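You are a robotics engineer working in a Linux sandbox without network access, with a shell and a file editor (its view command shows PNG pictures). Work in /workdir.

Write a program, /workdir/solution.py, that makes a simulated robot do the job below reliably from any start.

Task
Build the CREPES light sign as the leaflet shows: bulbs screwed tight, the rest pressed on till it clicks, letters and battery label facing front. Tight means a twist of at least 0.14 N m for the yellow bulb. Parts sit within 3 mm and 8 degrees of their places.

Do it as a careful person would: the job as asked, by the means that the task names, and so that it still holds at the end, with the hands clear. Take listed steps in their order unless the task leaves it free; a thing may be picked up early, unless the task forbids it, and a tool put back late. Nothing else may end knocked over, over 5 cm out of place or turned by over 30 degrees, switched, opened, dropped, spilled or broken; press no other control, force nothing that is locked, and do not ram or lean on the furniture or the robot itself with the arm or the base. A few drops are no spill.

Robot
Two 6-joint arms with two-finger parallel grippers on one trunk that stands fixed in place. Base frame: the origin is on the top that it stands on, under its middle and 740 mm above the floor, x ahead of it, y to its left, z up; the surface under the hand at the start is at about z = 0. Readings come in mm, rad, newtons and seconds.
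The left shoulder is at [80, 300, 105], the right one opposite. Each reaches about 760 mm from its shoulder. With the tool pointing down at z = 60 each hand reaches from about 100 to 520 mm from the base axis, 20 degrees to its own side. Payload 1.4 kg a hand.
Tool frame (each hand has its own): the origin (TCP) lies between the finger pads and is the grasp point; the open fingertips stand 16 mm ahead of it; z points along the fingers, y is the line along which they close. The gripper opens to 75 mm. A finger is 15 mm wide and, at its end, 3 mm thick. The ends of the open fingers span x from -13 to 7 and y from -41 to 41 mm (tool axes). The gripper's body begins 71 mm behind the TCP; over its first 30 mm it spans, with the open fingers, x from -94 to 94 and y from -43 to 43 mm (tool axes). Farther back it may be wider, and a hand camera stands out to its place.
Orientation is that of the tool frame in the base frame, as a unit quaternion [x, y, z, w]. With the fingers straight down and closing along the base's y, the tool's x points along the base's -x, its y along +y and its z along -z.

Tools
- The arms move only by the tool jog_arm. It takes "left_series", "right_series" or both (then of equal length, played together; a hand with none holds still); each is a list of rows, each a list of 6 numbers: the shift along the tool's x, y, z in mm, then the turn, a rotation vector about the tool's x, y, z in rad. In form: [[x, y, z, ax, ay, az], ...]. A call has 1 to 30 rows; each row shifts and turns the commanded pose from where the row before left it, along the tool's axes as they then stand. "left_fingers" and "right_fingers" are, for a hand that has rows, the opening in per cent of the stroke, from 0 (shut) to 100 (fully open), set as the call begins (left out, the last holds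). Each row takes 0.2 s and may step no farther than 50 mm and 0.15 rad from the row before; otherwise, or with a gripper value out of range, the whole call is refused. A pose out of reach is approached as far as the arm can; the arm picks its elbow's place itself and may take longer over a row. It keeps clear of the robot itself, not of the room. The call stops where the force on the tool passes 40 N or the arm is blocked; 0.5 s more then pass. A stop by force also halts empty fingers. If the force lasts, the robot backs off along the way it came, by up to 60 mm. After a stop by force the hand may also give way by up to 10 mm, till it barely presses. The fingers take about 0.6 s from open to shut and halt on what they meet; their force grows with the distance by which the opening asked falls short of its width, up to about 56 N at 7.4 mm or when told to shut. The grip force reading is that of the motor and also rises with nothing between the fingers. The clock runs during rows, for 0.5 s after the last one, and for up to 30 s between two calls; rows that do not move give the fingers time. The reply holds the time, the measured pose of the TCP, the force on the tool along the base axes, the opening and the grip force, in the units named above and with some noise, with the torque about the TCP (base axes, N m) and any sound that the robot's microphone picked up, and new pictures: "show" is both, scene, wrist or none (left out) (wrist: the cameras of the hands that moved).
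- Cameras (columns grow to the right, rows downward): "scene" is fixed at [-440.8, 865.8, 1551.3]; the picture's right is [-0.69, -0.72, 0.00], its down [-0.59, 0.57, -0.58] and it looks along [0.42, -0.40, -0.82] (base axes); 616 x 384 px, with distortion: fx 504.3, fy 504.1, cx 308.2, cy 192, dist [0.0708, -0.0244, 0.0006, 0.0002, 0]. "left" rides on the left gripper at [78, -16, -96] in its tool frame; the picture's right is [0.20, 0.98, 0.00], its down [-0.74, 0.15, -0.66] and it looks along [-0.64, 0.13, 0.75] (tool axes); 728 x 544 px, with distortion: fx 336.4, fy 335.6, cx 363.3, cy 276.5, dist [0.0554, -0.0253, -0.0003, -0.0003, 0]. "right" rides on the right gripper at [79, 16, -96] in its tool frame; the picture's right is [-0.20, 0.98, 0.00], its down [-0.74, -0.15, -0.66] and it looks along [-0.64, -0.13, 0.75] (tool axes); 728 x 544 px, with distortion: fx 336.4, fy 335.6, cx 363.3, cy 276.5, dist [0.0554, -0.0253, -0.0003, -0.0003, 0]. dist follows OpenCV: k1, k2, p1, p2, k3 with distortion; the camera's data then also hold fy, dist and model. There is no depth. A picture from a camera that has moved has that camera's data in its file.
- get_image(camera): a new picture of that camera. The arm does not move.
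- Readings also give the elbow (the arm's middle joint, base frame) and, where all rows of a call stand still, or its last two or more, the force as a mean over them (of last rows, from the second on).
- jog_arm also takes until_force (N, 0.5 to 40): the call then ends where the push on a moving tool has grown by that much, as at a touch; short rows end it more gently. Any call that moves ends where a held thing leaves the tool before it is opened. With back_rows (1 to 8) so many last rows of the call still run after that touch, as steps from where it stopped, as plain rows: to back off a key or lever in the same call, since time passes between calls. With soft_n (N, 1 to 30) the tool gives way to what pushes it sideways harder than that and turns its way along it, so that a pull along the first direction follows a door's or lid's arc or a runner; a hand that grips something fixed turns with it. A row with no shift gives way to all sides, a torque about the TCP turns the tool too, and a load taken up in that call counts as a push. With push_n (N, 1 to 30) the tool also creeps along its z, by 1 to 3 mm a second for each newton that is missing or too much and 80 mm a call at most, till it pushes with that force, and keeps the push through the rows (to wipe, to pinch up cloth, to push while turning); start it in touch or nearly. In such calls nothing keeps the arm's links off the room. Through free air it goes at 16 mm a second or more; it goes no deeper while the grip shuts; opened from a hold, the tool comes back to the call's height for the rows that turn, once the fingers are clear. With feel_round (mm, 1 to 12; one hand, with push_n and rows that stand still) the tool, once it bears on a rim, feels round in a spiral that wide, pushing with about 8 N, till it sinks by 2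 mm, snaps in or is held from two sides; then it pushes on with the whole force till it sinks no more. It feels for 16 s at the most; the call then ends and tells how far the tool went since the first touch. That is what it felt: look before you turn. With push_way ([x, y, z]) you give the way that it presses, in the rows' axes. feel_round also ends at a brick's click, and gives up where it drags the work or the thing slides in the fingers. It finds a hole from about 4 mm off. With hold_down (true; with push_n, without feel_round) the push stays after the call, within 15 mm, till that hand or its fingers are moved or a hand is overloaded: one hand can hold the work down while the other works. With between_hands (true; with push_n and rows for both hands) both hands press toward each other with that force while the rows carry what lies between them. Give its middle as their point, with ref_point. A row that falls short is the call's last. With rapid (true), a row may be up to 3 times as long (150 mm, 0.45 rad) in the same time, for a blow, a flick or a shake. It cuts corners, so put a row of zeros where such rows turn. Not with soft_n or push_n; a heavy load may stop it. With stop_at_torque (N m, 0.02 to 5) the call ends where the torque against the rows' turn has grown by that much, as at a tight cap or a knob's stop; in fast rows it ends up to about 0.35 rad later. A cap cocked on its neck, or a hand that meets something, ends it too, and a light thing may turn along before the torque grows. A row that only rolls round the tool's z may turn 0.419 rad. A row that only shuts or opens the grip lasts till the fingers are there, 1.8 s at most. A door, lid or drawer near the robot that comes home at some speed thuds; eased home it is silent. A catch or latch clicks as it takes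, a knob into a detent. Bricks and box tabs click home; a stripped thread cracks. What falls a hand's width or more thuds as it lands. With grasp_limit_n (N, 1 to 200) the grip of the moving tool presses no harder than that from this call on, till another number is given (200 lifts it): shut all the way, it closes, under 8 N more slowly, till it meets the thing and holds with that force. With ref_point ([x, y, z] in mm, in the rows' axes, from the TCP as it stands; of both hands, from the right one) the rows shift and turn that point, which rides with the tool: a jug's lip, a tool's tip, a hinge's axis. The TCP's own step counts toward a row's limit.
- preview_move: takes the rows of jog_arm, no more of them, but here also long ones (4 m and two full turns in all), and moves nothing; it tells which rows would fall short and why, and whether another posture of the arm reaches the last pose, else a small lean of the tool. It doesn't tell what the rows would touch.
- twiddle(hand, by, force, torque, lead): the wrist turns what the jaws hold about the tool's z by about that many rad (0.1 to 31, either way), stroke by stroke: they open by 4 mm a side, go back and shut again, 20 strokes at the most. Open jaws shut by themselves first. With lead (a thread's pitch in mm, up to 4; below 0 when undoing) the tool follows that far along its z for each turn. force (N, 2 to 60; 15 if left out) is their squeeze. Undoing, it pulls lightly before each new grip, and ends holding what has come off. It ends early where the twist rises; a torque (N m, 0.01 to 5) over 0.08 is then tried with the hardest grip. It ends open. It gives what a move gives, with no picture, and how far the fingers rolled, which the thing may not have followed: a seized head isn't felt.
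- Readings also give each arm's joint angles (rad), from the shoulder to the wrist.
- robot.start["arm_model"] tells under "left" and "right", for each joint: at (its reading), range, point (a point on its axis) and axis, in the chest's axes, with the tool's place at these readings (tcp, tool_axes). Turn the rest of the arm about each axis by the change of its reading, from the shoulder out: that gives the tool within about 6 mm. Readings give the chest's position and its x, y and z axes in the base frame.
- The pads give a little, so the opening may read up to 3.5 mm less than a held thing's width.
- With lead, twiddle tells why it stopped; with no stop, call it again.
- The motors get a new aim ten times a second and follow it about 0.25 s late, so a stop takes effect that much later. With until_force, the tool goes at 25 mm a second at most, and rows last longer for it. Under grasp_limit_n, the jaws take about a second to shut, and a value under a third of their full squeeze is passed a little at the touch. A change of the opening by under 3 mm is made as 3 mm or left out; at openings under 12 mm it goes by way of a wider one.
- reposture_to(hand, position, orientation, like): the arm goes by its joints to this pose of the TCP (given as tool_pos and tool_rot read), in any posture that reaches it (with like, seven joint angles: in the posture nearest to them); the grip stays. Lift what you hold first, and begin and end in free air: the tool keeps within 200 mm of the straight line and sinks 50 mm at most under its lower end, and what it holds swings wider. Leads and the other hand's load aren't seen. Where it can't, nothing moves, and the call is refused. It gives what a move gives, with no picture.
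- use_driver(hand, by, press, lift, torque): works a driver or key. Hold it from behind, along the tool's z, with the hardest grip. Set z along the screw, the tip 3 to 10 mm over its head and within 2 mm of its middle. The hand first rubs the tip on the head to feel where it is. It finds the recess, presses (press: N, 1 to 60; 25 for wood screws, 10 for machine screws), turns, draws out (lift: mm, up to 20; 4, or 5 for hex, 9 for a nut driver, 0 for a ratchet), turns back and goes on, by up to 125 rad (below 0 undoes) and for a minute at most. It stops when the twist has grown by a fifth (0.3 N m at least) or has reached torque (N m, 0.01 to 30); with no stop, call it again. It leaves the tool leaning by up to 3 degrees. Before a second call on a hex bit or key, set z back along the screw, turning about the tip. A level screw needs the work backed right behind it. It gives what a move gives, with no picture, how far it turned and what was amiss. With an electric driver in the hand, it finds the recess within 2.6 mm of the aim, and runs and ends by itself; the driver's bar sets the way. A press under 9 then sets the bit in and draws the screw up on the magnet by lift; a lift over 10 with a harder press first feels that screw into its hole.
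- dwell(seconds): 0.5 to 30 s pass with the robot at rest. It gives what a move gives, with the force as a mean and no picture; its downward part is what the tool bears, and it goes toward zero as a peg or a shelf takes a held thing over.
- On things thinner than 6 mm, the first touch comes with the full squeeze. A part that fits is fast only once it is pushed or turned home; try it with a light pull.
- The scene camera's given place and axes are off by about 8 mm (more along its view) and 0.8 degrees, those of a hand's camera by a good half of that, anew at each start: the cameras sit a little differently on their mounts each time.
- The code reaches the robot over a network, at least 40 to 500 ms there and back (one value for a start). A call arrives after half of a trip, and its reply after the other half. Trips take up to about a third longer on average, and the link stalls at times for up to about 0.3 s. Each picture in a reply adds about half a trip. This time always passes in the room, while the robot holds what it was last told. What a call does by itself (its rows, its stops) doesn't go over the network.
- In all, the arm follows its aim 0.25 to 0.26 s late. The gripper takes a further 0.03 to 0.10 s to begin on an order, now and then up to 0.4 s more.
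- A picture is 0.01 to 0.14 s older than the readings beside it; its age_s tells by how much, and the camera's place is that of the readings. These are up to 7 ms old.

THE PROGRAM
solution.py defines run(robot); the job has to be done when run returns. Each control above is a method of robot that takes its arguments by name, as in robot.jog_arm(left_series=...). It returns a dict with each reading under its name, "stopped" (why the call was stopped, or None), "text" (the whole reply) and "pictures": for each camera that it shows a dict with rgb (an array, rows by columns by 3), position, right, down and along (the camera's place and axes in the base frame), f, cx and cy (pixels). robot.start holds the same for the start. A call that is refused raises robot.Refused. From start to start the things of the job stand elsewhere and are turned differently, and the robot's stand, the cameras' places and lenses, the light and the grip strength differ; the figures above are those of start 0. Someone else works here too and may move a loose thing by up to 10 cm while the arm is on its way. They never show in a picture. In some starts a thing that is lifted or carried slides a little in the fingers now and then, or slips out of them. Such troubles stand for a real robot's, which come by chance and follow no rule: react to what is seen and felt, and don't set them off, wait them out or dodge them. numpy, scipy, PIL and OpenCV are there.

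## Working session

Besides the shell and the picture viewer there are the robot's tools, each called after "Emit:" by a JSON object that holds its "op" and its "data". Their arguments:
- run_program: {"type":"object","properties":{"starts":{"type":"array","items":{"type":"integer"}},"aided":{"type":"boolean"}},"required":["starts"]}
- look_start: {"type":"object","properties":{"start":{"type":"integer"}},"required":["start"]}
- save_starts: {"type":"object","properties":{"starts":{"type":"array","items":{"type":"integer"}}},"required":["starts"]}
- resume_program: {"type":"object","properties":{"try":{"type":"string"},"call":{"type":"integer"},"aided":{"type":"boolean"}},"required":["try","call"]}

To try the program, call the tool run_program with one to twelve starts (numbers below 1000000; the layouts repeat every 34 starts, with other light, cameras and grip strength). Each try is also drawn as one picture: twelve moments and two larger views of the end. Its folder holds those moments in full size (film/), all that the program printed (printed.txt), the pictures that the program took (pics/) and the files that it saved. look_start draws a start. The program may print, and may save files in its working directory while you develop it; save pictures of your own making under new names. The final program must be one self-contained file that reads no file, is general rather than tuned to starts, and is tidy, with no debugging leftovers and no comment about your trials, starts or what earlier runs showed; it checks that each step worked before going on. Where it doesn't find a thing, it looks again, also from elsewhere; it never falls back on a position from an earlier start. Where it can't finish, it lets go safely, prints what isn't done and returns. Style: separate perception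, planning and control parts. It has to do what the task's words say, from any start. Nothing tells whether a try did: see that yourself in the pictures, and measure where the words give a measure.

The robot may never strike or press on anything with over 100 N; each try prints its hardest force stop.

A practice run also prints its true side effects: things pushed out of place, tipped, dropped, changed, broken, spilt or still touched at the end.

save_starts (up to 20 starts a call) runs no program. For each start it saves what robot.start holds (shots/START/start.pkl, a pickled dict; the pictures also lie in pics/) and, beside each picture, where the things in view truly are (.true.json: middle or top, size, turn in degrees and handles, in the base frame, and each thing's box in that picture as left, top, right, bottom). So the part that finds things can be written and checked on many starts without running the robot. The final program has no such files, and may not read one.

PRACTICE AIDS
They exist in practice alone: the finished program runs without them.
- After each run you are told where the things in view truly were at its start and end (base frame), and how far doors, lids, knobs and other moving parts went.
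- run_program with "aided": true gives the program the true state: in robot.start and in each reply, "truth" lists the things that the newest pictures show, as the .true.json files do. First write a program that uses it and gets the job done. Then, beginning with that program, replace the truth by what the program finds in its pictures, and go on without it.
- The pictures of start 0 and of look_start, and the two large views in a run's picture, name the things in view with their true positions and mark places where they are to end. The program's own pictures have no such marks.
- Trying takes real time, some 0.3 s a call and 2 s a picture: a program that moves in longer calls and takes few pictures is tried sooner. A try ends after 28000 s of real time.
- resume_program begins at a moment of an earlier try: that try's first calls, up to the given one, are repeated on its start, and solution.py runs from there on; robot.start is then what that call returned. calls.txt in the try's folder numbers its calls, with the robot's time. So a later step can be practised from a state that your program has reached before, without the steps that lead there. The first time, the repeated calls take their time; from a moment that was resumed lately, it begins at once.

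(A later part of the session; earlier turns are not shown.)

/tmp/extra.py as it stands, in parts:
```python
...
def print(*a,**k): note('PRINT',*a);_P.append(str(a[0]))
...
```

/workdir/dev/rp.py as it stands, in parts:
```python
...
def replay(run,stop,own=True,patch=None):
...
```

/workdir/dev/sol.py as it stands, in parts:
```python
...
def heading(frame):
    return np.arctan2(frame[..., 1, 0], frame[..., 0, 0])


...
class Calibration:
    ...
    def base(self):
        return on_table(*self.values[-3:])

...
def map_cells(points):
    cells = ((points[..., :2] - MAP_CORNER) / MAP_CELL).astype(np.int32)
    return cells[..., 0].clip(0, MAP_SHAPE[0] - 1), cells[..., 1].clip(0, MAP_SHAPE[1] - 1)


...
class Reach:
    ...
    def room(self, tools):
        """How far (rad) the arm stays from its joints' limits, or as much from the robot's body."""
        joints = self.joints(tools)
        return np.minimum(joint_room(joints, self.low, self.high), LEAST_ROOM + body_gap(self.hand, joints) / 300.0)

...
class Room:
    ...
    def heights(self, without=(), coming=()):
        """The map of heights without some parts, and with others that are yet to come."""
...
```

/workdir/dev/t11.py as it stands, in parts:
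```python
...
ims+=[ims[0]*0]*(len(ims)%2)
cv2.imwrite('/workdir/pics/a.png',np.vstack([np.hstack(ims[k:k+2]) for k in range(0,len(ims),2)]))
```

```bash
cd /workdir; cat src/70*.py; cat dev/rp.py dev/tr2.py dev/sh2.py
```

```text
# ----------------------------------------------------------------------------------------------
# Control: the arms
# ----------------------------------------------------------------------------------------------

MOST_ROWS = 30
SWIFT, FAST, STEADY, SLOW = (90.0, 0.28), (46.0, 0.14), (22.0, 0.07), (8.0, 0.03)
# How far a joint's aim runs ahead before it follows (rad), and how hard it then presses (N m per rad).
SLACK, STIFFNESS = np.radians([0.1, 0.4, 0.4, 0.3, 0.4, 0.2]), np.array([330.0, 330.0, 330.0, 13.0, 13.0, 13.0])


class Setback(Exception):
    """A step did not go as planned; the caller looks again and plans anew."""


def paced(poses, pace, gentle_ends=False):
    """Row ends along a stack of poses (the first left out), at most a pace (mm, rad) apart."""
    steps = to_step(inverse(poses[:-1]) @ poses[1:])
    lengths = np.maximum(np.linalg.norm(steps[:, :3], axis=1) / pace[0], np.linalg.norm(steps[:, 3:], axis=1) / pace[1])
    marks = np.concatenate([[0.0], np.cumsum(lengths + 1e-9)])
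    sizes = np.ones(int(np.ceil(marks[-1])))
    if gentle_ends:
        sizes = np.concatenate([[0.4], sizes, [0.4]])
    ends = []
    for mark in np.cumsum(sizes) / sizes.sum() * marks[-1]:
        k = min(np.searchsorted(marks, mark), len(poses) - 1) - 1
        ends.append(blend(poses[k], poses[k + 1], (mark - marks[k]) / (marks[k + 1] - marks[k])))
    return ends


class Arm:
    """One arm: its readings, its true pose, and moves given as true poses."""

    def __init__(self, rig, hand):
        self.rig, self.hand, self.calibration = rig, hand, rig.calibration
        self.shape = HandShape(hand)
        self.aim = self.reading
        self.mount, self.mount_support = None, 0.0

    def value(self, name):
        return self.rig.reply[f"{self.hand}_{name}"]

    @property
    def reading(self):
        return pose(Rotation.from_quat(self.value("tool_rot")).as_matrix(), self.value("tool_pos"))

    @property
    def joints(self):
        return arm_joints(self.hand, self.reading)

    @property
    def tool(self):
        return self.calibration.true_tool(self.hand, self.joints)

    @property
    def gap(self):
        return self.value("finger_gap")

    def joints_for(self, tool):
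        return self.calibration.read_joints(self.hand, tool)

    def as_read(self, tool):
        return arm_pose(self.hand, self.joints_for(tool))

    def bearing(self, tool, point, force):
        """What to add to the joints' aim so that the tool, held up at a pose, exerts a force at a point."""
        _, points, axes = arm_chain(self.hand, self.joints_for(tool))
        return 1e-3 * np.sum(np.cross(point - points, force) * axes, -1) / STIFFNESS

    def astray(self, end):
        """Whether the tool is farther from a row end than the joints' slack explains."""
        distance, angle = apart(self.reading, end)
        return distance > 9.0 or angle > 0.06

    @property
    def strained(self):
        """Whether the force on the tool is more than the joints' friction explains."""
        return norm(self.value("wrist_force")) > 12.0

    def line(self, start, end, pace):
        """Row ends for a straight move between true poses."""
        return paced(np.array([self.as_read(start), self.as_read(end)]), pace)

    def way(self, joints, pace=FAST):
        """Row ends for a route given in joint angles."""
        return paced(arm_pose(self.hand, joints), pace, gentle_ends=True)

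    def rows(self, ends, longest):
        """The rows that lead from the present aim through these poses."""
        rows = []
        for start, end in zip([self.aim] + ends, ends):
            stops = [start] + paced(np.array([start, end]), longest)
            rows += [to_step(inverse(a) @ b).round(5).tolist() for a, b in zip(stops, stops[1:])]
        return rows

    def jog(self, ends, gap=None, look=False, **options):
        """Runs through row ends (as read); returns why it was stopped, or None."""
        rows = self.rows(ends, (147.0, 0.44) if options.get("rapid") else (49.0, 0.148))
        if gap is not None:
            options[f"{self.hand}_fingers"] = float(np.clip(100 * gap / STROKE, 0, 100))
        for chunk in np.array_split(np.arange(len(rows)), -(-len(rows) // MOST_ROWS)):
            if look and chunk[-1] == len(rows) - 1:
                options["show"] = "wrist"
            reply = self.rig.call("jog_arm", **{f"{self.hand}_series": [rows[k] for k in chunk]}, **options)
            halted = reply["stopped"] or next((key for key in reply if "out of reach" in key), None)
            if halted:
                self.aim = self.reading
                return reply["stopped"] or (halted if self.astray(ends[-1]) else None)
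        self.aim = ends[-1]
        return None

    def resume(self):
        """Takes the aim back to where the tool is, after it has not got to a row end."""
        self.jog([self.reading])
        if self.astray(self.aim):
            self.aim = self.reading

    def grip(self, gap, **options):
        return self.jog([self.aim], gap, **options)

    def correct(self, tool, pace=SLOW, look=False):
        """Moves the aim by as much as the tool is off a true pose."""
        ends = paced(np.array([self.aim, self.aim @ inverse(self.reading) @ self.as_read(tool)]), pace)
        return self.jog(ends + ends[-1:] * look, look=look)


class Descent:
    """Comes down to tool poses the same way each time, so that the joints' slack repeats and can be allowed for."""

    def __init__(self, arm, tool):
        back = arm.joints_for(shift(0, 0, 7.0) @ tool) - arm.joints_for(tool)
        self.arm, self.back = arm, np.copysign(np.maximum(np.abs(back), 2.4 * SLACK), back)
        self.lag, self.hovers = -np.copysign(SLACK, back), 0

    def aim_for(self, tool, extra=0.0):
        return arm_pose(self.arm.hand, self.arm.joints_for(tool) + self.lag + extra)

    def hover(self, tool, look=True):
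        """Goes to a pose in free air and notes how far the joints stay behind; returns what stopped it, or None."""
        over, end = self.aim_for(tool, self.back), self.aim_for(tool)
        ends = paced(np.array([self.arm.aim, over]), (12.0, 0.04)) + [over] + paced(np.array([over, end]), (4.0, 0.03))
        stopped = self.arm.jog(ends + [end], look=look)
        if not stopped and self.arm.astray(end):
            self.arm.resume()
            return "something is in the way"
        self.hovers += 1
        self.lag += (arm_joints(self.arm.hand, self.arm.aim) - self.arm.joints - self.lag) * (0.8 if self.hovers == 1 else 0.55)
        return stopped

    def sink(self, tool):
        return self.arm.jog(paced(np.array([self.arm.aim, self.aim_for(tool)]), (4.0, 0.03)))

    def bear(self, tool, point, force):
        """Aims so that the tool, held up at a pose, presses straight down at a point with that force."""
        start, end = self.arm.aim, self.aim_for(tool, self.arm.bearing(tool, point, -force * UP))
        return self.arm.jog([blend(start, end, share) for share in (0.3, 0.6, 0.8, 1.0, 1.0)])


class Rig:
    """The robot: its two arms, its last reply and what is known of its errors."""

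    def __init__(self, robot):
        self.robot, self.reply, self.heard = robot, robot.start, ""
        self.calibration = Calibration()
        self.arms = {hand: Arm(self, hand) for hand in HANDS}

    def call(self, name, **arguments):
        try:
            self.reply = getattr(self.robot, name)(**arguments)
        except self.robot.Refused as refusal:
            raise Setback(f"a move was refused: {refusal}") from None
        self.heard += str(self.reply.get("heard") or "")
        return self.reply

    @property
    def clicked(self):
        return "snap" in self.heard or "click" in self.heard

    def links(self, seeing):
        """Sets of points whose hulls hold the robot's post and arms, but for one arm's wrist and hand."""
        cube = np.array(list(product((-1.0, 1.0), repeat=3)))
        chains = [(np.array([[0.0, 0.0, 20.0], [-220.0, 0.0, 600.0]]), 32.0)]
        for hand, arm in self.arms.items():
            tool, points, _ = arm_chain(hand, self.calibration.true_joints(hand, arm.joints))
            chain = np.vstack([points[0] * [1, 1, 0.3], points[1:5], carry(tool, [-40.0, 0.0, -30.0])])
            chains.append((chain[:4] if arm is seeing else chain, 42.0))
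        for chain, radius in chains:
            for start, end in zip(chain, chain[1:]):
                yield (np.linspace(start, end, 8)[:, None] + radius * cube).reshape(-1, 3)

    def shot(self, hand, wait=False):
        """A hand's picture: that of the last reply if it has one, else (or after a wait) a new one."""
        if wait or hand not in (self.reply.get("pictures") or {}):
            self.arms[hand].jog([self.arms[hand].aim] * (6 if wait else 1), look=True)
        return self.reply["pictures"][hand]
"""replay(run, stop): runs the program offline on a logged try; own=True uses the try's own solution.py. Returns (namespace, job)."""
from u import *
class Halt(BaseException): pass
class Replay:
    class Refused(Exception): pass
    def __init__(s,run,stop): s.L=loadlog(run);s.i=0;s.stop=stop;s.start=s.full(s.L[0][2]);s.warned=False
    def full(s,o): return {**o,'pictures':{h:withrgb(p) for h,p in o['pictures'].items()}}
    def jog_arm(s,**kw):
        s.i+=1
        if s.i>=min(len(s.L),s.stop+1): raise Halt
        old=s.L[s.i][1]
        if not s.warned and (set(old)!=set(kw) or any(np.shape(old[k])!=np.shape(kw[k]) for k in kw)): print('diverged at',s.i);s.warned=True
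        return s.full(s.L[s.i][2])
def replay(run,stop,own=True,patch=None):
    code=open(f'/workdir/runs/{run}/solution.py').read() if own else open('/workdir/dev/sol.py').read()+open('/workdir/dev/w.py').read()
    import types;m=types.ModuleType('m');sys.modules['m']=m;ns=m.__dict__;exec(compile(code,'replayed','exec'),ns);jobs=[]
    ns['hook'](ns['Job'],'__init__',lambda s,*a:jobs.append(s))
    if patch: patch(m)
    try: ns['run'](Replay(run,stop))
    except Halt: pass
    return m,jobs[0]
from u import *
L=loadlog(sys.argv[1]);w=sys.argv[2]
for a in sys.argv[3:]:
  for i in range(int(a.split('-')[0]),int(a.split('-')[-1])+1):
    n,kw,o=L[i];h='left' if 'left_series' in kw else 'right'
    print(i,h[0],len(kw[h+'_series']),o[h+'_tool_pos'],o[h+'_finger_gap'],o[h+'_wrist_force'],[ (t['centre'],t['yaw'],t['tilt']) for t in o.get('truth') or [] if w in t['name']],'P'*len(o['pictures']),o.get('heard') or '')
"""sh2.py cols scale run:call ..."""
from u import *
ims=[];C={}
for a in sys.argv[3:]:
    run,i=a.split(':');run=run.replace('_','_start') if 'start' not in run else run
    if run not in C: C[run]={k:p['file'] for k,(n,kw,o) in enumerate(loadlog(run)) for h,p in o['pictures'].items()}
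    ims.append(np.uint8(255*(cv2.imread(C[run][int(i)])[:440]/255.)**.8))
mont(ims,int(sys.argv[1]),scale=float(sys.argv[2]),labels=sys.argv[3:])
```

```bash
cd /workdir; cat dev/w.py; cut -c1-190 runs/015_start18/notes.txt | sed -n 1,70p
```

```text
import sys,time,traceback,pickle,re,os,builtins
np.set_printoptions(precision=1,suppress=True,linewidth=200)
_D=np.array([1,1,1,57.3,57.3,57.3]);_N=[];_S={'i':0,'t':0}
def note(*a): _N.append('%d %.0fs '%(_S['i'],_S['t'])+' '.join('%.2f'%x if isinstance(x,float) else str(x) for x in a))
_P=[];CAP=2300
class Cap(BaseException): pass
def print(*a,**k): note('PRINT',*a);_P.append(str(a[0]))
class Rec:
    def __init__(s,robot): s.r=robot;s.start=robot.start;s.Refused=robot.Refused;s.log=[('start',{},s.slim(robot.start))]
    def slim(s,o): return {**o,'pictures':{h:{k:v for k,v in p.items() if k!='rgb'} for h,p in (o.get('pictures') or {}).items()}}
    def __getattr__(s,name):
        def f(**kw):
            if _S['t']>CAP or len(_P)>24: raise Cap
            o=getattr(s.r,name)(**kw);s.log.append((name,kw,s.slim(o)));_S.update(i=len(s.log)-1,t=o.get('time',0))
            extra=[l for l in o['text'].split('\n') if not re.match(r'(time|left_|right_|chest|\w+ joints allow|stops so far|truth)',l)]
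            if extra: note('  REPLY',' | '.join(extra)[:260])
            return o
        return f
def hook(cls,name,after,before=None):
    old=getattr(cls,name)
    def new(self,*a,**k):
        b=before(self,*a,**k) if before else None
        r=old(self,*a,**k)
        try: after(self,r,b,*a,**k)
        except Exception as x: note('hook',name,repr(x))
        return r
    setattr(cls,name,new)
def tru(rig,name,p):
    w={'bulb':'yellow'}.get(name,name if len(name)>1 else 'letter '+name.lower());T=[t for t in rig.reply.get('truth',[]) if w in t['name']]
    if not T: return ''
    t=min(T,key=lambda t:norm(np.array(t['centre'])-p));return 'TRUE %s yaw %s tilt %s'%(t['centre'],t['yaw'],t['tilt'])
hook(Scout,'look',lambda s,r,b,w,*a:note('look',w.distance,*[(p.arm.hand,p.camera[:3,3].round().tolist()) for p in r]))
hook(Eyes,'search_base',lambda s,f,b,p,*a:f and note('  base',p.arm.hand,f.support,f.count))
hook(Scout,'_study',lambda s,r,b,*a,**k:note('things',*['%s(%d,%d)%.1f%s'%(t.kind.name[:3],*t.middle[:2],t.credit,'' if nearest_rest(t.kind,t.pose)[0] is t.kind.rests[0] else '*') for t in s.room.things if t not in b]),lambda s,*a,**k:list(s.room.things))
hook(Strategist,'to_seat',lambda s,r,b,th,seat:note('PLAN',seat.name,r[0].middle.round(),*['%s/%d>%s%s'%(c.hand[0],57.3*np.arccos(-c.grip.tool[2,2].clip(-1,1)),c.target[:3,3].round(),'u' if c.target[2,2]>.9 else 'l') for c in r[1]],'cpu %.1f'%(time.process_time()-b)),lambda *a:time.process_time())
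hook(Strategist,'aside',lambda s,c,b,t,p:note('ASIDE',t.kind.name,t.middle.round(),c and '%s>%s'%(c.hand[0],c.target[:3,3].round())))
hook(Strategist,'drag',lambda s,d,b,t,*a:note('DRAG',t.kind.name,t.middle.round(),*a,d and '%s %s %d'%(d.hand,d.pull.round(),57.3*np.arccos(-d.tool[2,2])),'cpu %.1f'%(time.process_time()-b)),lambda *a:time.process_time())
hook(Eyes,'find_nearby',lambda s,r,b,p,k,g,*a:note('  sight',k.name,r[0].support,r[0].count,to_step(inverse(g)@p.camera@r[0].seen_from)*_D))
hook(Eyes,'find_held',lambda s,r,b,p,k,g,*a:note('  held','SLID' if r[1] else '',to_step(r[0]@inverse(g))*_D,'gap',p.gap,len(_S['fits']),*['%.2f/%d'%(f.support,f.count) for F in [_S.pop('fits')] for f in (F[0],max(F[-4:],key=lambda f:f.support))]))
hook(Eyes,'measure_held',lambda s,r,b,*a:_S.setdefault('fits',[]).append(r))
hook(Eyes,'read_label',lambda s,r,b,p,f:note('  label',None if r is None else (r[2,2].round(),(r[:3,1]@f[:3,1]).round())))
hook(Mover,'take',lambda s,r,b,t,tr:note('  took',s.hold.arm.gap,to_step(s.hold.in_tool@tr.grip.tool)*_D,'F',s.hold.arm.value('wrist_force')))
hook(Mover,'put_down',lambda s,r,b,t:note('  put'))
hook(Mover,'drag',lambda s,r,b,t,d:note('  dragged to',t.middle.round()))
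hook(Rig,'shot',lambda s,r,b,h,w=False:w and note('  WAIT','%.2f/%d'%(_S['m'].support,_S['m'].count)))
def _loc(s,r,b,p,seat):
    h=s.mover.hold;r=r[1]
    e=to_step(inverse(r@pose(turn(2,heading(inverse(r)@h.pose)*h.thing.kind.round)))@h.pose)*_D if h else ''
    note('  seat',e,'%.2f/%d'%(_S['m'].support,_S['m'].count),'moved',(inverse(b)@r)[:3,3],tru(s.rig,h.thing.kind.name,r[:3,3]) if h else '')
hook(Eyes,'measure',lambda s,r,*a,**k:_S.update(m=r));hook(Eyes,'measure_base',lambda s,r,*a,**k:_S.update(m=r));hook(Fitter,'locate',_loc,lambda s,p,seat:s.rig.calibration.base@seat.frame)
hook(Fitter,'align',lambda s,r,*a:_S.update(goal=r,mover=s.mover))
hook(Calibration,'release_base',lambda *a:note('BASE RELEASED'))
def _err(): h=_S['mover'].hold;return to_step(inverse(_S['goal'])@h.pose)*_D,h.arm.value('wrist_force')
hook(Descent,'sink',lambda s,r,b,t:note('  sink',*_err()))
hook(Descent,'bear',lambda s,r,b,t,p,f:note('  bear',f,*_err()))
hook(Screwer,'inspect',lambda s,r,b,a,t:note('  bulb left',r[1],'%.2f/%d'%(_S['m'].support,_S['m'].count),tru(s.rig,'bulb',t.middle)))
hook(Screwer,'turn',lambda s,r,b,a,st,p,sq,tw,**k:note('  turn',sq,len(st),'%.0f deg'%(57.3*r[0]),r[1],_S.get('tq')))
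def _jog(s,r,b,ends,gap=None,look=False,**o):
    if 'stop_at_torque' in o: _S['tq']='tq %s F %s gf %s'%(s.value('torque'),s.value('wrist_force'),s.value('finger_force'))
    elif norm(s.value('wrist_force'))>14 and not sys._getframe(2).f_code.co_name=='bear': note('  FORCE',s.value('wrist_force'),sys._getframe(2).f_code.co_name)
hook(Arm,'jog',_jog);hook(Arm,'resume',lambda *a:note('  RESUME'))
hook(Job,'fill',lambda s,r,b,seat:note('DONE' if seat not in s.open_seats() else 'FAILED',seat.name))
_run=run
def run(robot):
    robot=Rec(robot);t0=time.time();note(os.getcwd())
    try:
        if 'variant' in globals(): variant(robot)
        _run(robot)
    except Cap: note('CAP');_P.append('CAP')
    except Exception: note(traceback.format_exc());builtins.print(traceback.format_exc()[-500:])
    finally:
        note('real',time.time()-t0,'cpu',time.process_time());builtins.print(_N[-1],len(_P),'prints, last:',_P[-1:])
        if type(robot.r).__name__!="Replay": pickle.dump(robot.log,open('log.pkl','wb'));open('notes.txt','w').write('\n'.join(_N)+'\n')
0 0s /workdir/runs/015_start18
4 13s look 420.00 ('left', [36.0, 99.0, 408.0])
5 17s look 420.00 ('left', [388.0, 204.0, 461.0])
6 20s look 420.00 ('left', [258.0, -88.0, 482.0])
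7 24s look 420.00 ('left', [287.0, 252.0, 396.0])
9 31s look 420.00 ('right', [142.0, -23.0, 445.0])
10 36s look 420.00 ('right', [416.0, -212.0, 444.0])
11 40s look 420.00 ('right', [42.0, 18.0, 539.0])
13 49s look 420.00 ('right', [292.0, -308.0, 491.0])
13 49s   base left 0.68 616
13 49s   base right 0.67 419
15 60s look 380.00 ('right', [164.0, -41.0, 465.0])
15 60s   base right 0.68 789
17 68s look 380.00 ('left', [71.0, 11.0, 483.0])
18 72s look 380.00 ('left', [269.0, 128.0, 497.0])
18 72s   base left 0.71 857
19 75s look 230.00 ('left', [303.0, 93.0, 290.0])
19 75s   base left 0.79 992
20 79s look 230.00 ('left', [162.0, -15.0, 307.0])
20 79s   base left 0.82 964
22 86s look 230.00 ('right', [364.0, -93.0, 327.0])
22 86s   base right 0.79 1042
23 93s look 230.00 ('right', [271.0, -95.0, 257.0])
23 93s   base right 0.80 746
23 93s things S(415,151)2.3 E(401,313)1.4 E(270,175)1.1 bul(439,-381)1.0 bul(508,-405)1.0 bul(414,-450)0.9 bul(483,-475)0.8 R(267,347)0.8 P(564,233)0.7 C(519,422)0.7 bat(234,-193)2.1 kno(432
23 93s PLAN bulb 1 [ 484. -475.   37.] r/16>[434.   0.  42.]u cpu 5.5
24 129s   sight bulb 0.74 114 [ 2.8  2.2 -4.9 -0.1  0.1 -0.1]
27 134s   took 37.80 [ 0.8  0.  -0.7 -0.2  0.  -0.1] F [2.6, -1.3, 3.4]
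28 140s   held  [-1.9 -0.4  0.4  0.  -0.1 -0. ] gap 37.40 1 0.76/107 0.76/107
28 140s   seat [-7.6 -1.6 51.4  0.2  4.  -0. ] 0.87/320 moved [1.2 1.8 0.7] TRUE [438.0, 5.0, 126.0] yaw -99.0 tilt 3
30 144s   held  [-1.7 -0.2  0.4 -0.  -0.2  0. ] gap 37.40 11 0.63/88 0.64/88
30 144s   seat [ 1.4 -0.1 10.2 -0.1 -0.  -0. ] 0.81/332 moved [0.5 1.  0.9] TRUE [434.0, 0.0, 85.0] yaw -99.0 tilt 1
31 146s   held  [-1.8 -0.3  0.4 -0.  -0.1  0. ] gap 37.40 11 0.62/93 0.65/95
31 146s   seat [-0.7  1.4 13.1  0.2  0.  -0. ] 0.85/344 moved [0.8 0.1 0.6] TRUE [436.0, 0.0, 88.0] yaw -99.0 tilt 1
32 149s   held  [-1.7 -0.3  0.4 -0.  -0.2  0. ] gap 37.40 11 0.62/88 0.65/90
32 149s   seat [ 0.7 -0.  12.6 -0.1 -0.1 -0. ] 0.83/341 moved [0.5 0.4 0.5] TRUE [434.0, 0.0, 88.0] yaw -99.0 tilt 1
33 151s   sink [-1.2  0.  -0.9  0.1  0.3  0.1] [3.7, 3.1, 3.8]
36 158s   seat  0.82/534 moved [ 0.6 -0.5  0.1] 
36 158s   bulb left 10.62 0.70/67 TRUE [436.0, 1.0, 74.0] yaw -99.0 tilt 0
40 169s   turn 12.00 30 145 deg False tq [0.09, -0.1, 0.02] F [-2.5, -3.1, -2.7] gf 9.6
44 181s   turn 12.00 30 145 deg False tq [0.09, -0.04, 0.06] F [-3.3, -3.3, -0.2] gf 8.8
48 193s   turn 12.00 30 145 deg False tq [0.23, -0.11, 0.03] F [-3.5, -3.6, 0.7] gf 13.8
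52 205s   turn 12.00 30 145 deg False tq [0.1, -0.14, 0.06] F [-3.5, -2.7, 0.1] gf 12.5
56 217s   turn 12.00 30 145 deg False tq [0.07, -0.04, 0.07] F [-1.2, -0.4, 0.1] gf 7.5
60 229s   turn 12.00 30 145 deg False tq [0.11, -0.08, 0.04] F [-3.6, -3.6, 0.0] gf 9.9
64 241s   turn 12.00 30 145 deg False tq [0.01, 0.01, 0.05] F [-3.1, -2.3, 0.1] gf 9.2
67 251s   REPLY stopped in row 19 (right hand): the torque grew by the amount asked; the commanded pose is now the measured one
68 252s   turn 12.00 30 125 deg True tq [-0.06, 0.1, -0.18] F [2.1, 2.2, 2.8] gf 12.6
71 258s   REPLY stopped in row 5 (right hand): the torque grew by the amount asked; the commanded pose is now the measured one
72 259s   turn 28.00 30 10 deg True tq [0.04, 0.04, -0.07] F [2.6, 1.5, 1.7] gf 28.2
73 261s   seat  0.82/283 moved [ 1.1 -0.8  0.9] 
73 261s   bulb left -1.01 0.74/65 TRUE [436.0, 1.0, 63.0] yaw -157.0 tilt 0
73 261s DONE bulb 1
73 261s PLAN bulb 2 [ 414. -451.   37.] r/8>[362.   9.  42.]u cpu 2.9
74 270s   sight bulb 0.83 67 [ 5.  -2.3 -0.8 -0.  -0.1 -0.1]
78 276s   took 38.40 [ 0.   0.   0.5  0.1 -0.   0.1] F [0.2, -0.4, 0.4]
79 281s   held  [-1.5 -0.1  1.2 -0.1  0.1 -0. ] gap 37.80 1 0.81/79 0.81/79
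79 281s   seat [-4.6  0.3 45.5  0.1 -0.   0. ] 0.74/361 moved [ 0.8 -0.6  1.6] TRUE [360.0, 14.0, 120.0] yaw -35.0 tilt 1
81 285s   held  [-1.3  0.1  0.8  0.   0.   0. ] gap 37.80 1 0.75/73 0.75/73
81 285s   seat [ 2.  -0.5 11.7 -0.1 -0.3 -0. ] 0.73/356 moved [ 0.4 -0.6  1.7] TRUE [366.0, 11.0, 86.0] yaw -35.0 tilt 2
82 287s   held  [-1.5 -0.1  1.1  0.   0.1 -0. ] gap 37.80 1 0.74/70 0.74/70
82 287s   seat [-0.1 -1.3 11.7  0.1  0.2 -0. ] 0.71/360 moved [ 0.2 -0.   1.3] TRUE [364.0, 10.0, 86.0] yaw -34.0 tilt 1
83 289s   held  [-1.4 -0.1  0.9  0.1  0.   0. ] gap 37.80 1 0.72/71 0.72/71
83 289s   seat [ 0.7 -1.7 11.9 -0.2  0.   0. ] 0.70/352 moved [ 0.2 -0.1  1.1] TRUE [364.0, 10.0, 86.0] yaw -34.0 tilt 2
84 292s   held  [-1.6 -0.1  1.2 -0.   0.  -0. ] gap 37.80 1 0.73/70 0.73/70
84 292s   seat [ 1.5 -0.6 11.1 -0.1 -0.2 -0. ] 0.72/354 moved [ 1.  -0.9  1.3] TRUE [365.0, 10.0, 86.0] yaw -35.0 tilt 2
85 294s   held  [-1.3  0.1  0.8  0.   0.   0. ] gap 37.80 1 0.71/70 0.71/70
85 294s   seat [-1.5  0.6 13.2  0.1  0.3 -0. ] 0.72/350 moved [-0.  -0.2  0.9] TRUE [363.0, 13.0, 88.0] yaw -34.0 tilt 1
86 296s   held  [-1.3  0.   0.9  0.   0.   0. ] gap 37.80 1 0.75/71 0.75/71
86 296s   seat [ 0.3 -0.1 12.3 -0.1 -0.2 -0. ] 0.73/364 moved [ 0.3 -0.3  1.1] TRUE [364.0, 12.0, 87.0] yaw -34.0 tilt 2
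```

```bash
cd /workdir; cat src/65*.py; sed -n 1,200p src/78*.py
```

```text
# ----------------------------------------------------------------------------------------------
# Planning: chains of transfers that bring a part to its seat
# ----------------------------------------------------------------------------------------------


def opening_for(width, tight=False):
    return np.minimum(width + (9.0 if tight else 22.0), STROKE)


def good_grips(reaches, kind, frame):
    """How many grips take a part that rests on the table with room to spare."""
    poses = kind.alike(frame)[::3]
    tools, gaps = poses[:, None] @ kind.tools, np.tile(opening_for(kind.widths), (len(poses), 1))
    count = 0
    for reach in reaches.values():
        roomy = reach.lifting_room(tools, 12.0) > 0.07
        count += np.sum(reach.entry_clearance(tools[roomy], gaps[roomy]) > 5.0) if roomy.any() else 0
    return count


@dataclass
class Station:
    """Poses in which a part may be left, how far it must go straight up there, what that costs, and the seat there."""
    poses: np.ndarray
    lift: float
    cost: np.ndarray = 0.0
    seat: Seat = None

    def __post_init__(self):
        self.cost = np.zeros(len(self.poses)) + self.cost


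@dataclass
class Transfer:
    """One hand takes the part from one pose and leaves it in another, at a station."""
    hand: str
    grip: Grip
    source: np.ndarray
    target: np.ndarray
    station: Station


class TransferPlanner:
    """The cheapest chain from a station to one of some goals; clearances are checked only as they are needed."""

    def __init__(self, kind, reaches, start, layovers, goals, shunned=(), fewest=1, later_reaches=None):
        self.kind, self.stations, self.fewest = kind, [start, *layovers, *goals], fewest
        self.reaches, self.later_reaches = reaches, later_reaches or reaches
        self.poses = np.concatenate([station.poses for station in self.stations])
        self.station = np.repeat(np.arange(len(self.stations)), [len(station.poses) for station in self.stations])
        self.lift, self.seated = np.array([(station.lift, station.seat is not None) for station in self.stations])[self.station].T
        self.fee = np.concatenate([station.cost for station in self.stations])
        self.first, self.last = self.station == 0, self.station > len(layovers)
        self.free_choice = ~self.first & (self.seated == 0)
        self.costs = np.stack([self._reach_costs(reaches[hand]) for hand in HANDS], 1)
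        lean = np.arccos(np.clip(-kind.tools[:, 2, 2], -1, 1))
        self.costs[self.seated > 0] += np.where([grip.firm for grip in kind.grips], 2.5 * lean ** 2, np.inf)
        for hand, grip in shunned:
            self.costs[self.first, HANDS.index(hand)] += [0.6 * (other is grip) for other in kind.grips]
        self.checked = np.zeros(self.costs.shape[:2], bool)

    def _reach_costs(self, reach):
        room = reach.lifting_room(self.poses[:, None] @ self.kind.tools, self.lift[:, None])
        costs = 12 * np.maximum(0.2 - room, 0) ** 2 + 50 * np.maximum(LEAST_ROOM - room, 0)
        return np.where(room > 0.08 * self.free_choice[:, None], costs, np.inf) + [grip.cost for grip in self.kind.grips]

    def _check(self, index, side):
        """Adds the cost of nearness to obstacles and of a cramped arm for all grips of one hand at one pose."""
        reach = (self.reaches if self.first[index] else self.later_reaches)[HANDS[side]]
        costs = self.costs[index, side]
        open_ = np.flatnonzero(np.isfinite(costs))
        tools = self.poses[index] @ self.kind.tools[open_]
        clear = reach.entry_clearance(tools, opening_for(self.kind.widths[open_], self.seated[index]))
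        joints = reach.joints(tools)
        cramp = np.maximum(np.c_[joints[:, 0] - 1.0, joints[:, 2] - 2.2, joints[:, 1:4].sum(1) - 3.5], 0.0).sum(1)
        squeeze = 0.005 * np.maximum(14 - clear, 0) ** 2 + (0.3 if self.seated[index] else 1.0) * np.maximum(LEAST_CLEARANCE - clear, 0)
        costs[open_] += np.where(clear > 5.0 * self.free_choice[index], squeeze + 0.6 * cramp, np.inf)
        self.checked[index, side] = True

    def _cheapest(self):
        """The least cost as far as is known, and (source, side, grip, target) of each transfer in that chain."""
        costs = self.costs.reshape(len(self.poses), -1)
        arrived, rounds, best = np.where(self.first, 0.0, np.inf), [], (np.inf, 0, 0)
        for count in range(1, 6):
            if count >= best[0]:
                break
            taking = arrived[:, None] + costs
            sources = taking.argmin(0)
            leaving = taking.min(0) + costs
            columns, arrived = leaving.argmin(1), leaving.min(1) + 1.0 + self.fee
            origins = np.arange(len(arrived))
            goal = np.flatnonzero(self.last)[arrived[self.last].argmin()]
            best = min(best, (arrived[goal], count, goal)) if count >= self.fewest else best
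            if self.kind.round:
                order = np.lexsort((arrived, self.station))
                origins = order[np.searchsorted(self.station[order], self.station)]
            arrived = np.where(self.first | self.last, np.inf, arrived[origins])
            rounds.append((sources, columns, origins))
        chain, target = [], best[2]
        for number in reversed(range(best[1] if np.isfinite(best[0]) else 0)):
            sources, columns, _ = rounds[number]
            source = sources[columns[target]]
            chain.insert(0, (source, *divmod(columns[target], len(self.kind.grips)), target))
            target = rounds[number - 1][2][source]
        return best[0], chain

    def plan(self):
        """The cost and the transfers; there are none if no chain is possible."""
        for index, side in product(np.flatnonzero(~self.free_choice), (0, 1)):
            self._check(index, side)
        while True:
            cost, chain = self._cheapest()
            doubtful = {(index, side) for source, side, _, target in chain for index in (source, target)
                        if not self.checked[index, side]}
            if not doubtful:
                return cost, [Transfer(HANDS[side], self.kind.grips[grip], self.poses[source], self.poses[target],
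                                       self.stations[self.station[target]]) for source, side, grip, target in chain]
            for index, side in doubtful:
                for other in np.flatnonzero((self.station == self.station[index]) & ~self.checked[:, side]):
                    self._check(other, side)
# ----------------------------------------------------------------------------------------------
# Perception: what is known of the table
# ----------------------------------------------------------------------------------------------

LEVELS, TALLEST, WALL = (0, 45, 70, 100, 135, 175, 220), 275, 900
ZONE_MARGIN = 120.0


class Room:
    """The parts, the sign's base, and a bound on the height of all else; places not seen count as taken."""

    def __init__(self, calibration, base):
        self.calibration, self.base, self.base_skin = calibration, base, base.skin(2)
        self.things, self.lost, self.seats = [], [], seats()
        self.landmarks = [np.array([x, side * y]) for side in (-1, 1) for x, y in ((-60, 360), (260, 420), (420, 300))]
        self.fixtures, self.accounted = np.zeros((2,) + MAP_SHAPE, np.int16)
        for x, y, radius, top in ((0, 0, 52, 260), (ARM_FOOT[0], ARM_FOOT[1], 56, 150), (ARM_FOOT[0], -ARM_FOOT[1], 56, 150)):
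            stamp_column(self.fixtures, x, y, radius, top)
        for y in np.linspace(-1.1, 1.1, 21) * ARM_FOOT[1]:
            stamp_column(self.accounted, 0, y, 150, TALLEST)
        plate = np.mgrid[-38:39:2, -102:103:2, -100:-99].reshape(3, -1).T
        stamp_points(self.fixtures, np.vstack([plate + ARM_FOOT * [1, side, 1] for side in (-1, 1)]))
        self.forget_space()

    def forget_space(self):
        self.ceiling = np.full(np.divide(MAP_SHAPE, 2).astype(int), TALLEST, np.int16)

    def carve(self, picture, floor):
        """Lowers the bound wherever a picture looks through empty space, for each pixel down to its floor."""
        for level in LEVELS:
            cells = np.argwhere(self.ceiling > level)
            points = np.c_[MAP_CORNER + 2 * MAP_CELL * (cells + 0.5), np.full(len(cells), level)]
            pixels = picture.pixels_of(points)
            through = picture.shows(pixels) & (unit(picture.camera[:3, 3] - points)[:, 2] > 0.38)
            through[through] = floor[tuple(pixels[through, ::-1].round().astype(int).T)] <= level
            self.ceiling[tuple(cells[through].T)] = level

    def unexplained(self):
        """The bound on heights, but for what the base, the parts and the robot account for."""
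        accounted, ceiling = self.accounted.copy(), self.ceiling.repeat(2, 0).repeat(2, 1)
        if self.calibration.sightings:
            outline = np.int32(map_cells(carry(self.calibration.base, self.base.corners * [1.1, 1.3, 0]))[::-1]).T.copy()
            cv2.fillConvexPoly(accounted, cv2.convexHull(outline), 100)
        return ceiling * (ceiling > np.maximum(accounted, self.accounted))

    def lacks(self, kind):
        return KIT_COUNTS[kind.name] - sum(thing.kind is kind for thing in self.things)

    def loose(self, kind):
        return [thing for thing in self.things if thing.kind is kind and not thing.seated]

    def empty_seats(self, kind):
        return [seat for seat in self.seats if seat.kind == kind.name and all(thing.seat is not seat for thing in self.things)]

    def follow_base(self):
        """Moves the parts that stand on the base along with it."""
        for thing in self.things:
            if thing.seat:
                thing.pose = self.calibration.base @ thing.seat.frame @ shift(0, 0, (thing.pose - thing.seat.frame)[2, 3])

    def is_taken(self, place):
        """Whether a known part covers a place on the table."""
        return any(norm((carry(thing.pose, thing.kind.skin) - place)[:, :2], axis=1).min() < 12.0 for thing in self.things)

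    def enter(self, thing):
        self.things.append(thing)
        self.landmarks.append(thing.middle[:2])
        stamp_column(self.accounted, *thing.middle[:2], 25 + 0.5 * np.ptp(carry(thing.pose, thing.kind.shell)[:, :2], 0).max(), 100)
        self.lost = [other for other in self.lost if self.lacks(other.kind)]
        if thing.kind.name == "bulb" and thing.upright and not thing.seat:
            stamp_column(self.fixtures, *thing.middle[:2], 54, BLOCK_TOP + 1)

    def lose(self, thing):
        """Strikes a part off; bulbs that stand in one block go astray together."""
        in_block = [other for other in self.loose(thing.kind) if thing.kind.name == "bulb" and other.seat is None
                    and abs(other.pose[2, 3] - BLOCK_FLOOR) < 8]
        for other in in_block if thing in in_block else [thing]:
            self.things.remove(other)
            self.lost.append(other)

    def rename(self, thing, kind):
        """Settles which letter a part is; the least credible one of that kind takes over its former name."""
        namesakes = [other for other in self.loose(kind) if other.credit < np.inf]
        if kind is not thing.kind and not self.lacks(kind):
            if not namesakes:
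                return
            min(namesakes, key=lambda other: other.credit).kind = thing.kind
        thing.kind, thing.credit = kind, np.inf

    def zone(self, margin):
        """The part of the room round the robot and the kit; walls may stand beyond it."""
        places = list(self.landmarks)
        if self.calibration.sightings:
            places += list(carry(self.calibration.base, self.base.corners)[:, :2])
        hull = cv2.convexHull(np.int32(map_cells(np.array(places))[::-1]).T.copy())
        zone = cv2.fillConvexPoly(np.zeros(MAP_SHAPE, np.uint8), hull, 1)
        return cv2.polylines(zone, [hull], True, 1, int(2 * margin / MAP_CELL)) > 0

    def heights(self, without=(), coming=()):
        """The map of heights without some parts, and with others that are yet to come."""
        others = self.unexplained()
        others = cv2.dilate(cv2.morphologyEx(others * (others > LEVELS[1]), cv2.MORPH_OPEN, disc(3)), disc(7))
        heights = np.where(self.zone(ZONE_MARGIN), np.maximum(others, self.fixtures), np.int16(WALL))
        if self.calibration.sightings:
            stamp_points(heights, carry(self.calibration.base, self.base_skin))
        for thing in [*self.things, *coming]:
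            if thing not in without:
                stamp_points(heights, carry(thing.pose, thing.kind.skin))
        for thing in self.lost:
            stamp_column(heights, *thing.middle[:2], 140, 90 if thing.upright else 40)
        return heights

    def free_spots(self, thing, count=26):
        """Places on the bare table, with their distance from anything else, the roomiest first."""
        bare = cv2.morphologyEx(np.uint8(self.unexplained() == 0), cv2.MORPH_CLOSE, disc(4))
        free = (self.heights([thing]) == 0) & (bare > 0)
        places = np.mgrid[160:640:20, -580:581:20].reshape(2, -1).T.astype(float)
        width = ndimage.distance_transform_edt(free)[map_cells(places)] * MAP_CELL
        radius = foot_distance(places)
        merit = np.where((width > 48) & (radius > 190) & (radius < 570), np.minimum(width, 130), -1.0)
        merit *= self.zone(30.0)[map_cells(places)]
        spots = []
        while len(spots) < count and merit.max() > 0:
            best = merit.argmax()
            spots.append((places[best], width[best]))
            merit[np.linalg.norm(places - places[best], axis=1) < 70] = -1.0
        return spots
```

```bash
cd /workdir; grep -E "PLAN knob|DRAG|ASIDE|dragged|PRINT" runs/015_start18/notes.txt | cut -c1-130 | head -48; grep -c FORCE runs/015_start18/notes.txt; grep FORCE runs/015_start18/notes.txt | cut -c1-80 | head -10; sed -n 22,23p runs/015_start18/notes.txt | cut -c150-
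```

```text
207 642s PLAN knob [ 433. -296.   10.] cpu 0.6
209 651s PLAN knob [ 433. -296.   10.] cpu 0.6
210 655s PLAN knob [ 433. -296.   10.] cpu 0.6
210 655s ASIDE S [416. 151.  13.] l>[511. 342.  16.]
219 681s PLAN knob [ 433. -296.   10.] cpu 0.6
219 681s DRAG knob [ 433. -296.   10.] True right [40.  6.  0.] 0 cpu 5.1
223 700s   dragged to [ 454. -286.   10.]
223 700s PLAN knob [ 454. -286.   10.] cpu 0.7
225 709s PLAN knob [ 454. -286.   10.] cpu 0.7
225 709s DRAG knob [ 454. -286.   10.] True right [39.  8.  0.] 0 cpu 5.3
229 730s   dragged to [ 480. -278.   10.]
229 730s PLAN knob [ 480. -278.   10.] cpu 0.5
229 730s DRAG knob [ 480. -278.   10.] True right [21. 34.  0.] 11 cpu 5.1
232 744s   dragged to [ 510. -242.   11.]
232 744s PLAN knob [ 510. -242.   11.] cpu 0.7
232 744s DRAG knob [ 510. -242.   11.] False right [-36.  17.   0.] 17 cpu 5.1
235 759s   dragged to [ 491. -230.   11.]
235 759s PLAN knob [ 491. -230.   11.] cpu 0.7
235 759s DRAG knob [ 491. -230.   11.] True right [-31.  25.   0.] 11 cpu 5.5
238 774s   dragged to [ 474. -209.   11.]
238 774s PLAN knob [ 474. -209.   11.] cpu 0.7
240 782s PLAN knob [ 474. -209.   11.] cpu 0.7
240 782s DRAG knob [ 474. -209.   11.] True right [-29.  27.   0.] 5 cpu 6.0
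244 806s   dragged to [ 458. -187.   11.]
244 806s PLAN knob [ 458. -187.   11.] cpu 0.7
244 806s DRAG knob [ 458. -187.   11.] True right [-20.  35.   0.] 11 cpu 6.8
247 826s   dragged to [ 449. -153.   11.]
247 826s PLAN knob [ 449. -153.   11.] cpu 0.6
247 826s DRAG knob [ 449. -153.   11.] True right [-40.   1.   0.] 5 cpu 4.8
250 841s   dragged to [ 429. -151.   11.]
250 841s PLAN knob [ 429. -151.   11.] cpu 0.6
250 841s DRAG knob [ 429. -151.   11.] True right [-39.  10.   0.] 0 cpu 5.1
253 855s   dragged to [ 408. -142.   11.]
253 855s PLAN knob [ 408. -142.   11.] cpu 0.7
255 863s PLAN knob [ 408. -142.   11.] cpu 0.6
255 863s DRAG knob [ 408. -142.   11.] True right [-40.   1.   0.] 0 cpu 5.9
259 882s   dragged to [ 379. -140.   11.]
259 882s PLAN knob [ 379. -140.   11.] cpu 0.7
259 882s DRAG knob [ 379. -140.   11.] True right [-40.   5.   0.] 0 cpu 6.2
262 900s   dragged to [ 355. -130.   11.]
262 900s PLAN knob [ 355. -130.   11.] cpu 0.6
262 900s DRAG knob [ 355. -130.   11.] True right [-40.  -1.   0.] 17 cpu 5.7
265 915s   dragged to [ 339. -125.   11.]
265 915s PLAN knob [ 339. -125.   11.] cpu 0.7
265 915s DRAG knob [ 339. -125.   11.] False right [-33. -23.   0.] 11 cpu 6.8
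268 931s   dragged to [ 323. -135.   11.]
268 931s PLAN knob [ 323. -135.   11.] cpu 0.7
269 938s PLAN knob [ 323. -135.   11.] cpu 3.3
10
228 728s   FORCE [-6.6, -2.9, 15.3] drag
237 772s   FORCE [2.7, -4.7, 13.4] drag
249 839s   FORCE [5.4, -1.1, 13.3] drag
252 853s   FORCE [5.2, -1.8, 14.2] drag
261 898s   FORCE [6.2, -1.5, 19.7] drag
267 929s   FORCE [4.8, 1.8, 13.5] drag
271 958s   FORCE [3.8, 5.4, 18.2] drag
319 1102s   FORCE [2.8, 0.4, 15.1] sink
433 1458s   FORCE [0.5, 1.1, 16.8] sink
438 1469s   FORCE [-0.1, -0.2, 17.2] sink
```

```bash
cd /workdir; grep -E "^(269|27[0-9]|28[0-9]) " runs/015_start18/notes.txt | grep -E "PLAN|DRAG|ASIDE|DONE|look" | cut -c1-140 | head; cat > dev/t21.py <<'E'
from rp import *
m,job=replay('015_start18',219)
th=[t for t in job.room.things if t.kind.name=='knob'][0]
H=job.room.heights([th])
im=cv2.applyColorMap(np.uint8(np.clip(H,0,255)),cv2.COLORMAP_JET);im[H==0]=255
x,y=m.map_cells(th.middle);cv2.circle(im,(int(y),int(x)),4,(0,0,0),-1)
cv2.imwrite('/workdir/pics/a.png',cv2.resize(im[::-1,::-1],None,fx=1.3,fy=1.3,interpolation=cv2.INTER_NEAREST))
print(H.shape,job.rig.calibration.base[:3,3],m.heading(job.rig.calibration.base))
import pickle
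E
cd dev; time python3 t21.py; cat ../src/55*.py | head -110
```

```text
269 938s look 300.00 ('right', [388.0, -132.0, 353.0])
269 938s PLAN knob [ 323. -135.   11.] cpu 3.3
269 938s DRAG knob [ 323. -135.   11.] True right [-22. -34.   0.] 0 cpu 5.3
272 959s PLAN knob [ 311. -146.   11.] l/32>[498. -11.  34.]u cpu 0.7
289 1000s DONE knob
289 1000s PLAN battery [ 234. -193.   15.] r/90>[ 350. -204.   15.]l r/55>[ 340. -240.    1.]u r/0>[147.  42.  30.]u cpu 12.2
219 681s real 79.43 cpu 79.37 0 prints, last: []
(480, 640) [318.7 -24.9   0. ] 2.9932897821397817
# ----------------------------------------------------------------------------------------------
# Planning: the hand's shape, and how each kind of part can rest and be gripped
# ----------------------------------------------------------------------------------------------

SPINS = pose(turn(2, np.arange(24) * np.pi / 12))


def lattice(corners, counts):
    """Points that fill a quadrilateral (4 corners) or the faces of a hexahedron (two rings of 4)."""
    corners = np.asarray(corners, float).reshape(-1, 4, 3)
    u, v, w = (axis.ravel()[:, None] for axis in np.meshgrid(*(np.linspace(0, 1, n) for n in counts), indexing="ij"))
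    rings = [(1 - v) * ((1 - u) * ring[0] + u * ring[1]) + v * ((1 - u) * ring[3] + u * ring[2]) for ring in corners]
    outside = np.any(np.hstack([u, v, w]) % 1 == 0, 1)
    return ((1 - w) * rings[0] + w * rings[-1])[outside]


def block_corners(x0, x1, y0, y1, z0, z1):
    return np.array([[(x, y, z) for x, y in rectangle(x0, x1, y0, y1)] for z in (z0, z1)], float)


class HandShape:
    """Points on a gripper, its camera and its arm."""

    CAMERA_PROFILE = [(70, -103), (87, -88), (101, -105), (84, -121)]
    AROUND = 42.0 * unit([(1, 0, 0), (0, 1, 0), (-1, 0, 0), (0, -1, 0), (0, 0, -1), *product((-1, 1), (-1, 1), [-1.2])])

    def __init__(self, hand):
        self.hand = hand
        fingers = []
        for side in (-1, 1):
            rings = finger_rings(FINGER + [FINGER_ROOT], side)
            fingers.append(np.vstack([lattice(rings[k:k + 2], counts)
                                      for k, counts in enumerate([(2, 3, 5), (2, 4, 4), (2, 4, 2)])]))
        camera = [[(x, -16 * SIDE[hand] + dy, z) for x, z in self.CAMERA_PROFILE] for dy in (-14, 14)]
        drum = [(-44 + 36 * np.cos(a), 36 * np.sin(a), z) for a in np.arange(8) * np.pi / 4 for z in (-125, -160, -195)]
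        body = np.vstack([lattice(block_corners(-96, 14, -43, 43, -101, -69), (9, 6, 2)), lattice(camera, (2, 2, 2)),
                          [(40, -8 * SIDE[hand], -100)], drum])
        self.points = np.vstack(fingers + [body])
        self.spread = np.concatenate([np.full(len(fingers[0]), -0.5), np.full(len(fingers[1]), 0.5), np.zeros(len(body))])
        self.points, keep = np.unique(np.round(np.c_[self.points, self.spread], 1), axis=0, return_index=True)
        self.points, self.spread = self.points[:, :3], self.spread[keep]
        self.margins = 0.03 * np.linalg.norm(self.points, axis=1)

    def opened(self, gap):
        return self.points + np.multiply.outer(np.multiply.outer(gap, self.spread), [0.0, 1.0, 0.0])

    def arm(self, joints):
        """Points round the forearm and the wrist's motor, in the room, for true joint angles."""
        _, places, axes = arm_chain(self.hand, joints)
        elbow, knuckle, wrist = places[..., 2:3, :], places[..., 3:4, :], places[..., 4:5, :]
        middles = np.concatenate([knuckle + np.array([[0.0], [0.25], [0.5], [0.8]]) * (elbow - knuckle),
                                  wrist + 64.0 * SIDE[self.hand] * axes[..., 4:5, :]], -2)
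        return (middles[..., None, :] + self.AROUND).reshape(middles.shape[:-2] + (5 * len(self.AROUND), 3))


@dataclass
class Grip:
    """A tool pose in a part's own frame; firm grips may press the part home."""
    tool: np.ndarray
    width: float
    cost: float
    firm: bool


def grips_round(skin, closing, point, lead, leans, cost=0.0, firm_within=-1.0):
    """Grips closing along x (0) or y (1) with a point that far ahead of the TCP, leaning from straight down."""
    grips = []
    for lean, flip in product(np.radians(leans), (0.0, np.pi)):
        rotation = turn(closing, lean) @ turn(2, np.pi / 2 * (1 - closing) + flip) @ turn(1, np.pi)
        tool = pose(rotation, point) @ shift(0, 0, -lead)
        x, y, z = carry(inverse(tool), skin).T
        back = np.interp(-z, [-section[0] for section in FINGER], [section[2] for section in FINGER])
        between, pads = (z < 16) & (x < 8) & (x > back - 1), (z < 15) & (z > -22) & (np.abs(x) < 6.5)
        if pads.sum() < 10 or z.min() < -58:
            continue
        low, high = y[pads].min(), y[pads].max()
        if y[between].min() > low - 1.1 and y[between].max() < high + 1.1:
            firm = abs(lean) <= np.radians(firm_within)
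            grips.append(Grip(tool @ shift(0, (low + high) / 2, 0), high - low + 1, cost, firm))
    return grips


def resting(model, rotation):
    """The pose of a model so turned that it touches the table, with its middle over the origin."""
    middle = rotation @ model.middle
    return pose(rotation, [-middle[0], -middle[1], -(model.points @ rotation[2] - model.radius[:, 0]).min()])


@dataclass
class Kind:
    """A kind of part. It may be left in its first few rests; a round one looks alike after any spin about z."""
    name: str
    model: Model
    colour: int
    rests: list
    layovers: int
    grips: list
    squeeze: float
    least_area: float
    round: bool = False
    skin: np.ndarray = field(init=False)
    shell: np.ndarray = field(init=False)
    tools: np.ndarray = field(init=False)
    widths: np.ndarray = field(init=False)

    def __post_init__(self):
        self.rests = [resting(self.model, rotation) for rotation in self.rests]
        self.skin, self.shell = self.model.skin(2), self.model.skin(9)
        self.tools, self.widths = np.array([grip.tool for grip in self.grips]), np.array([grip.width for grip in self.grips])

real	1m20.568s
user	1m19.389s
sys	0m0.402s
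```

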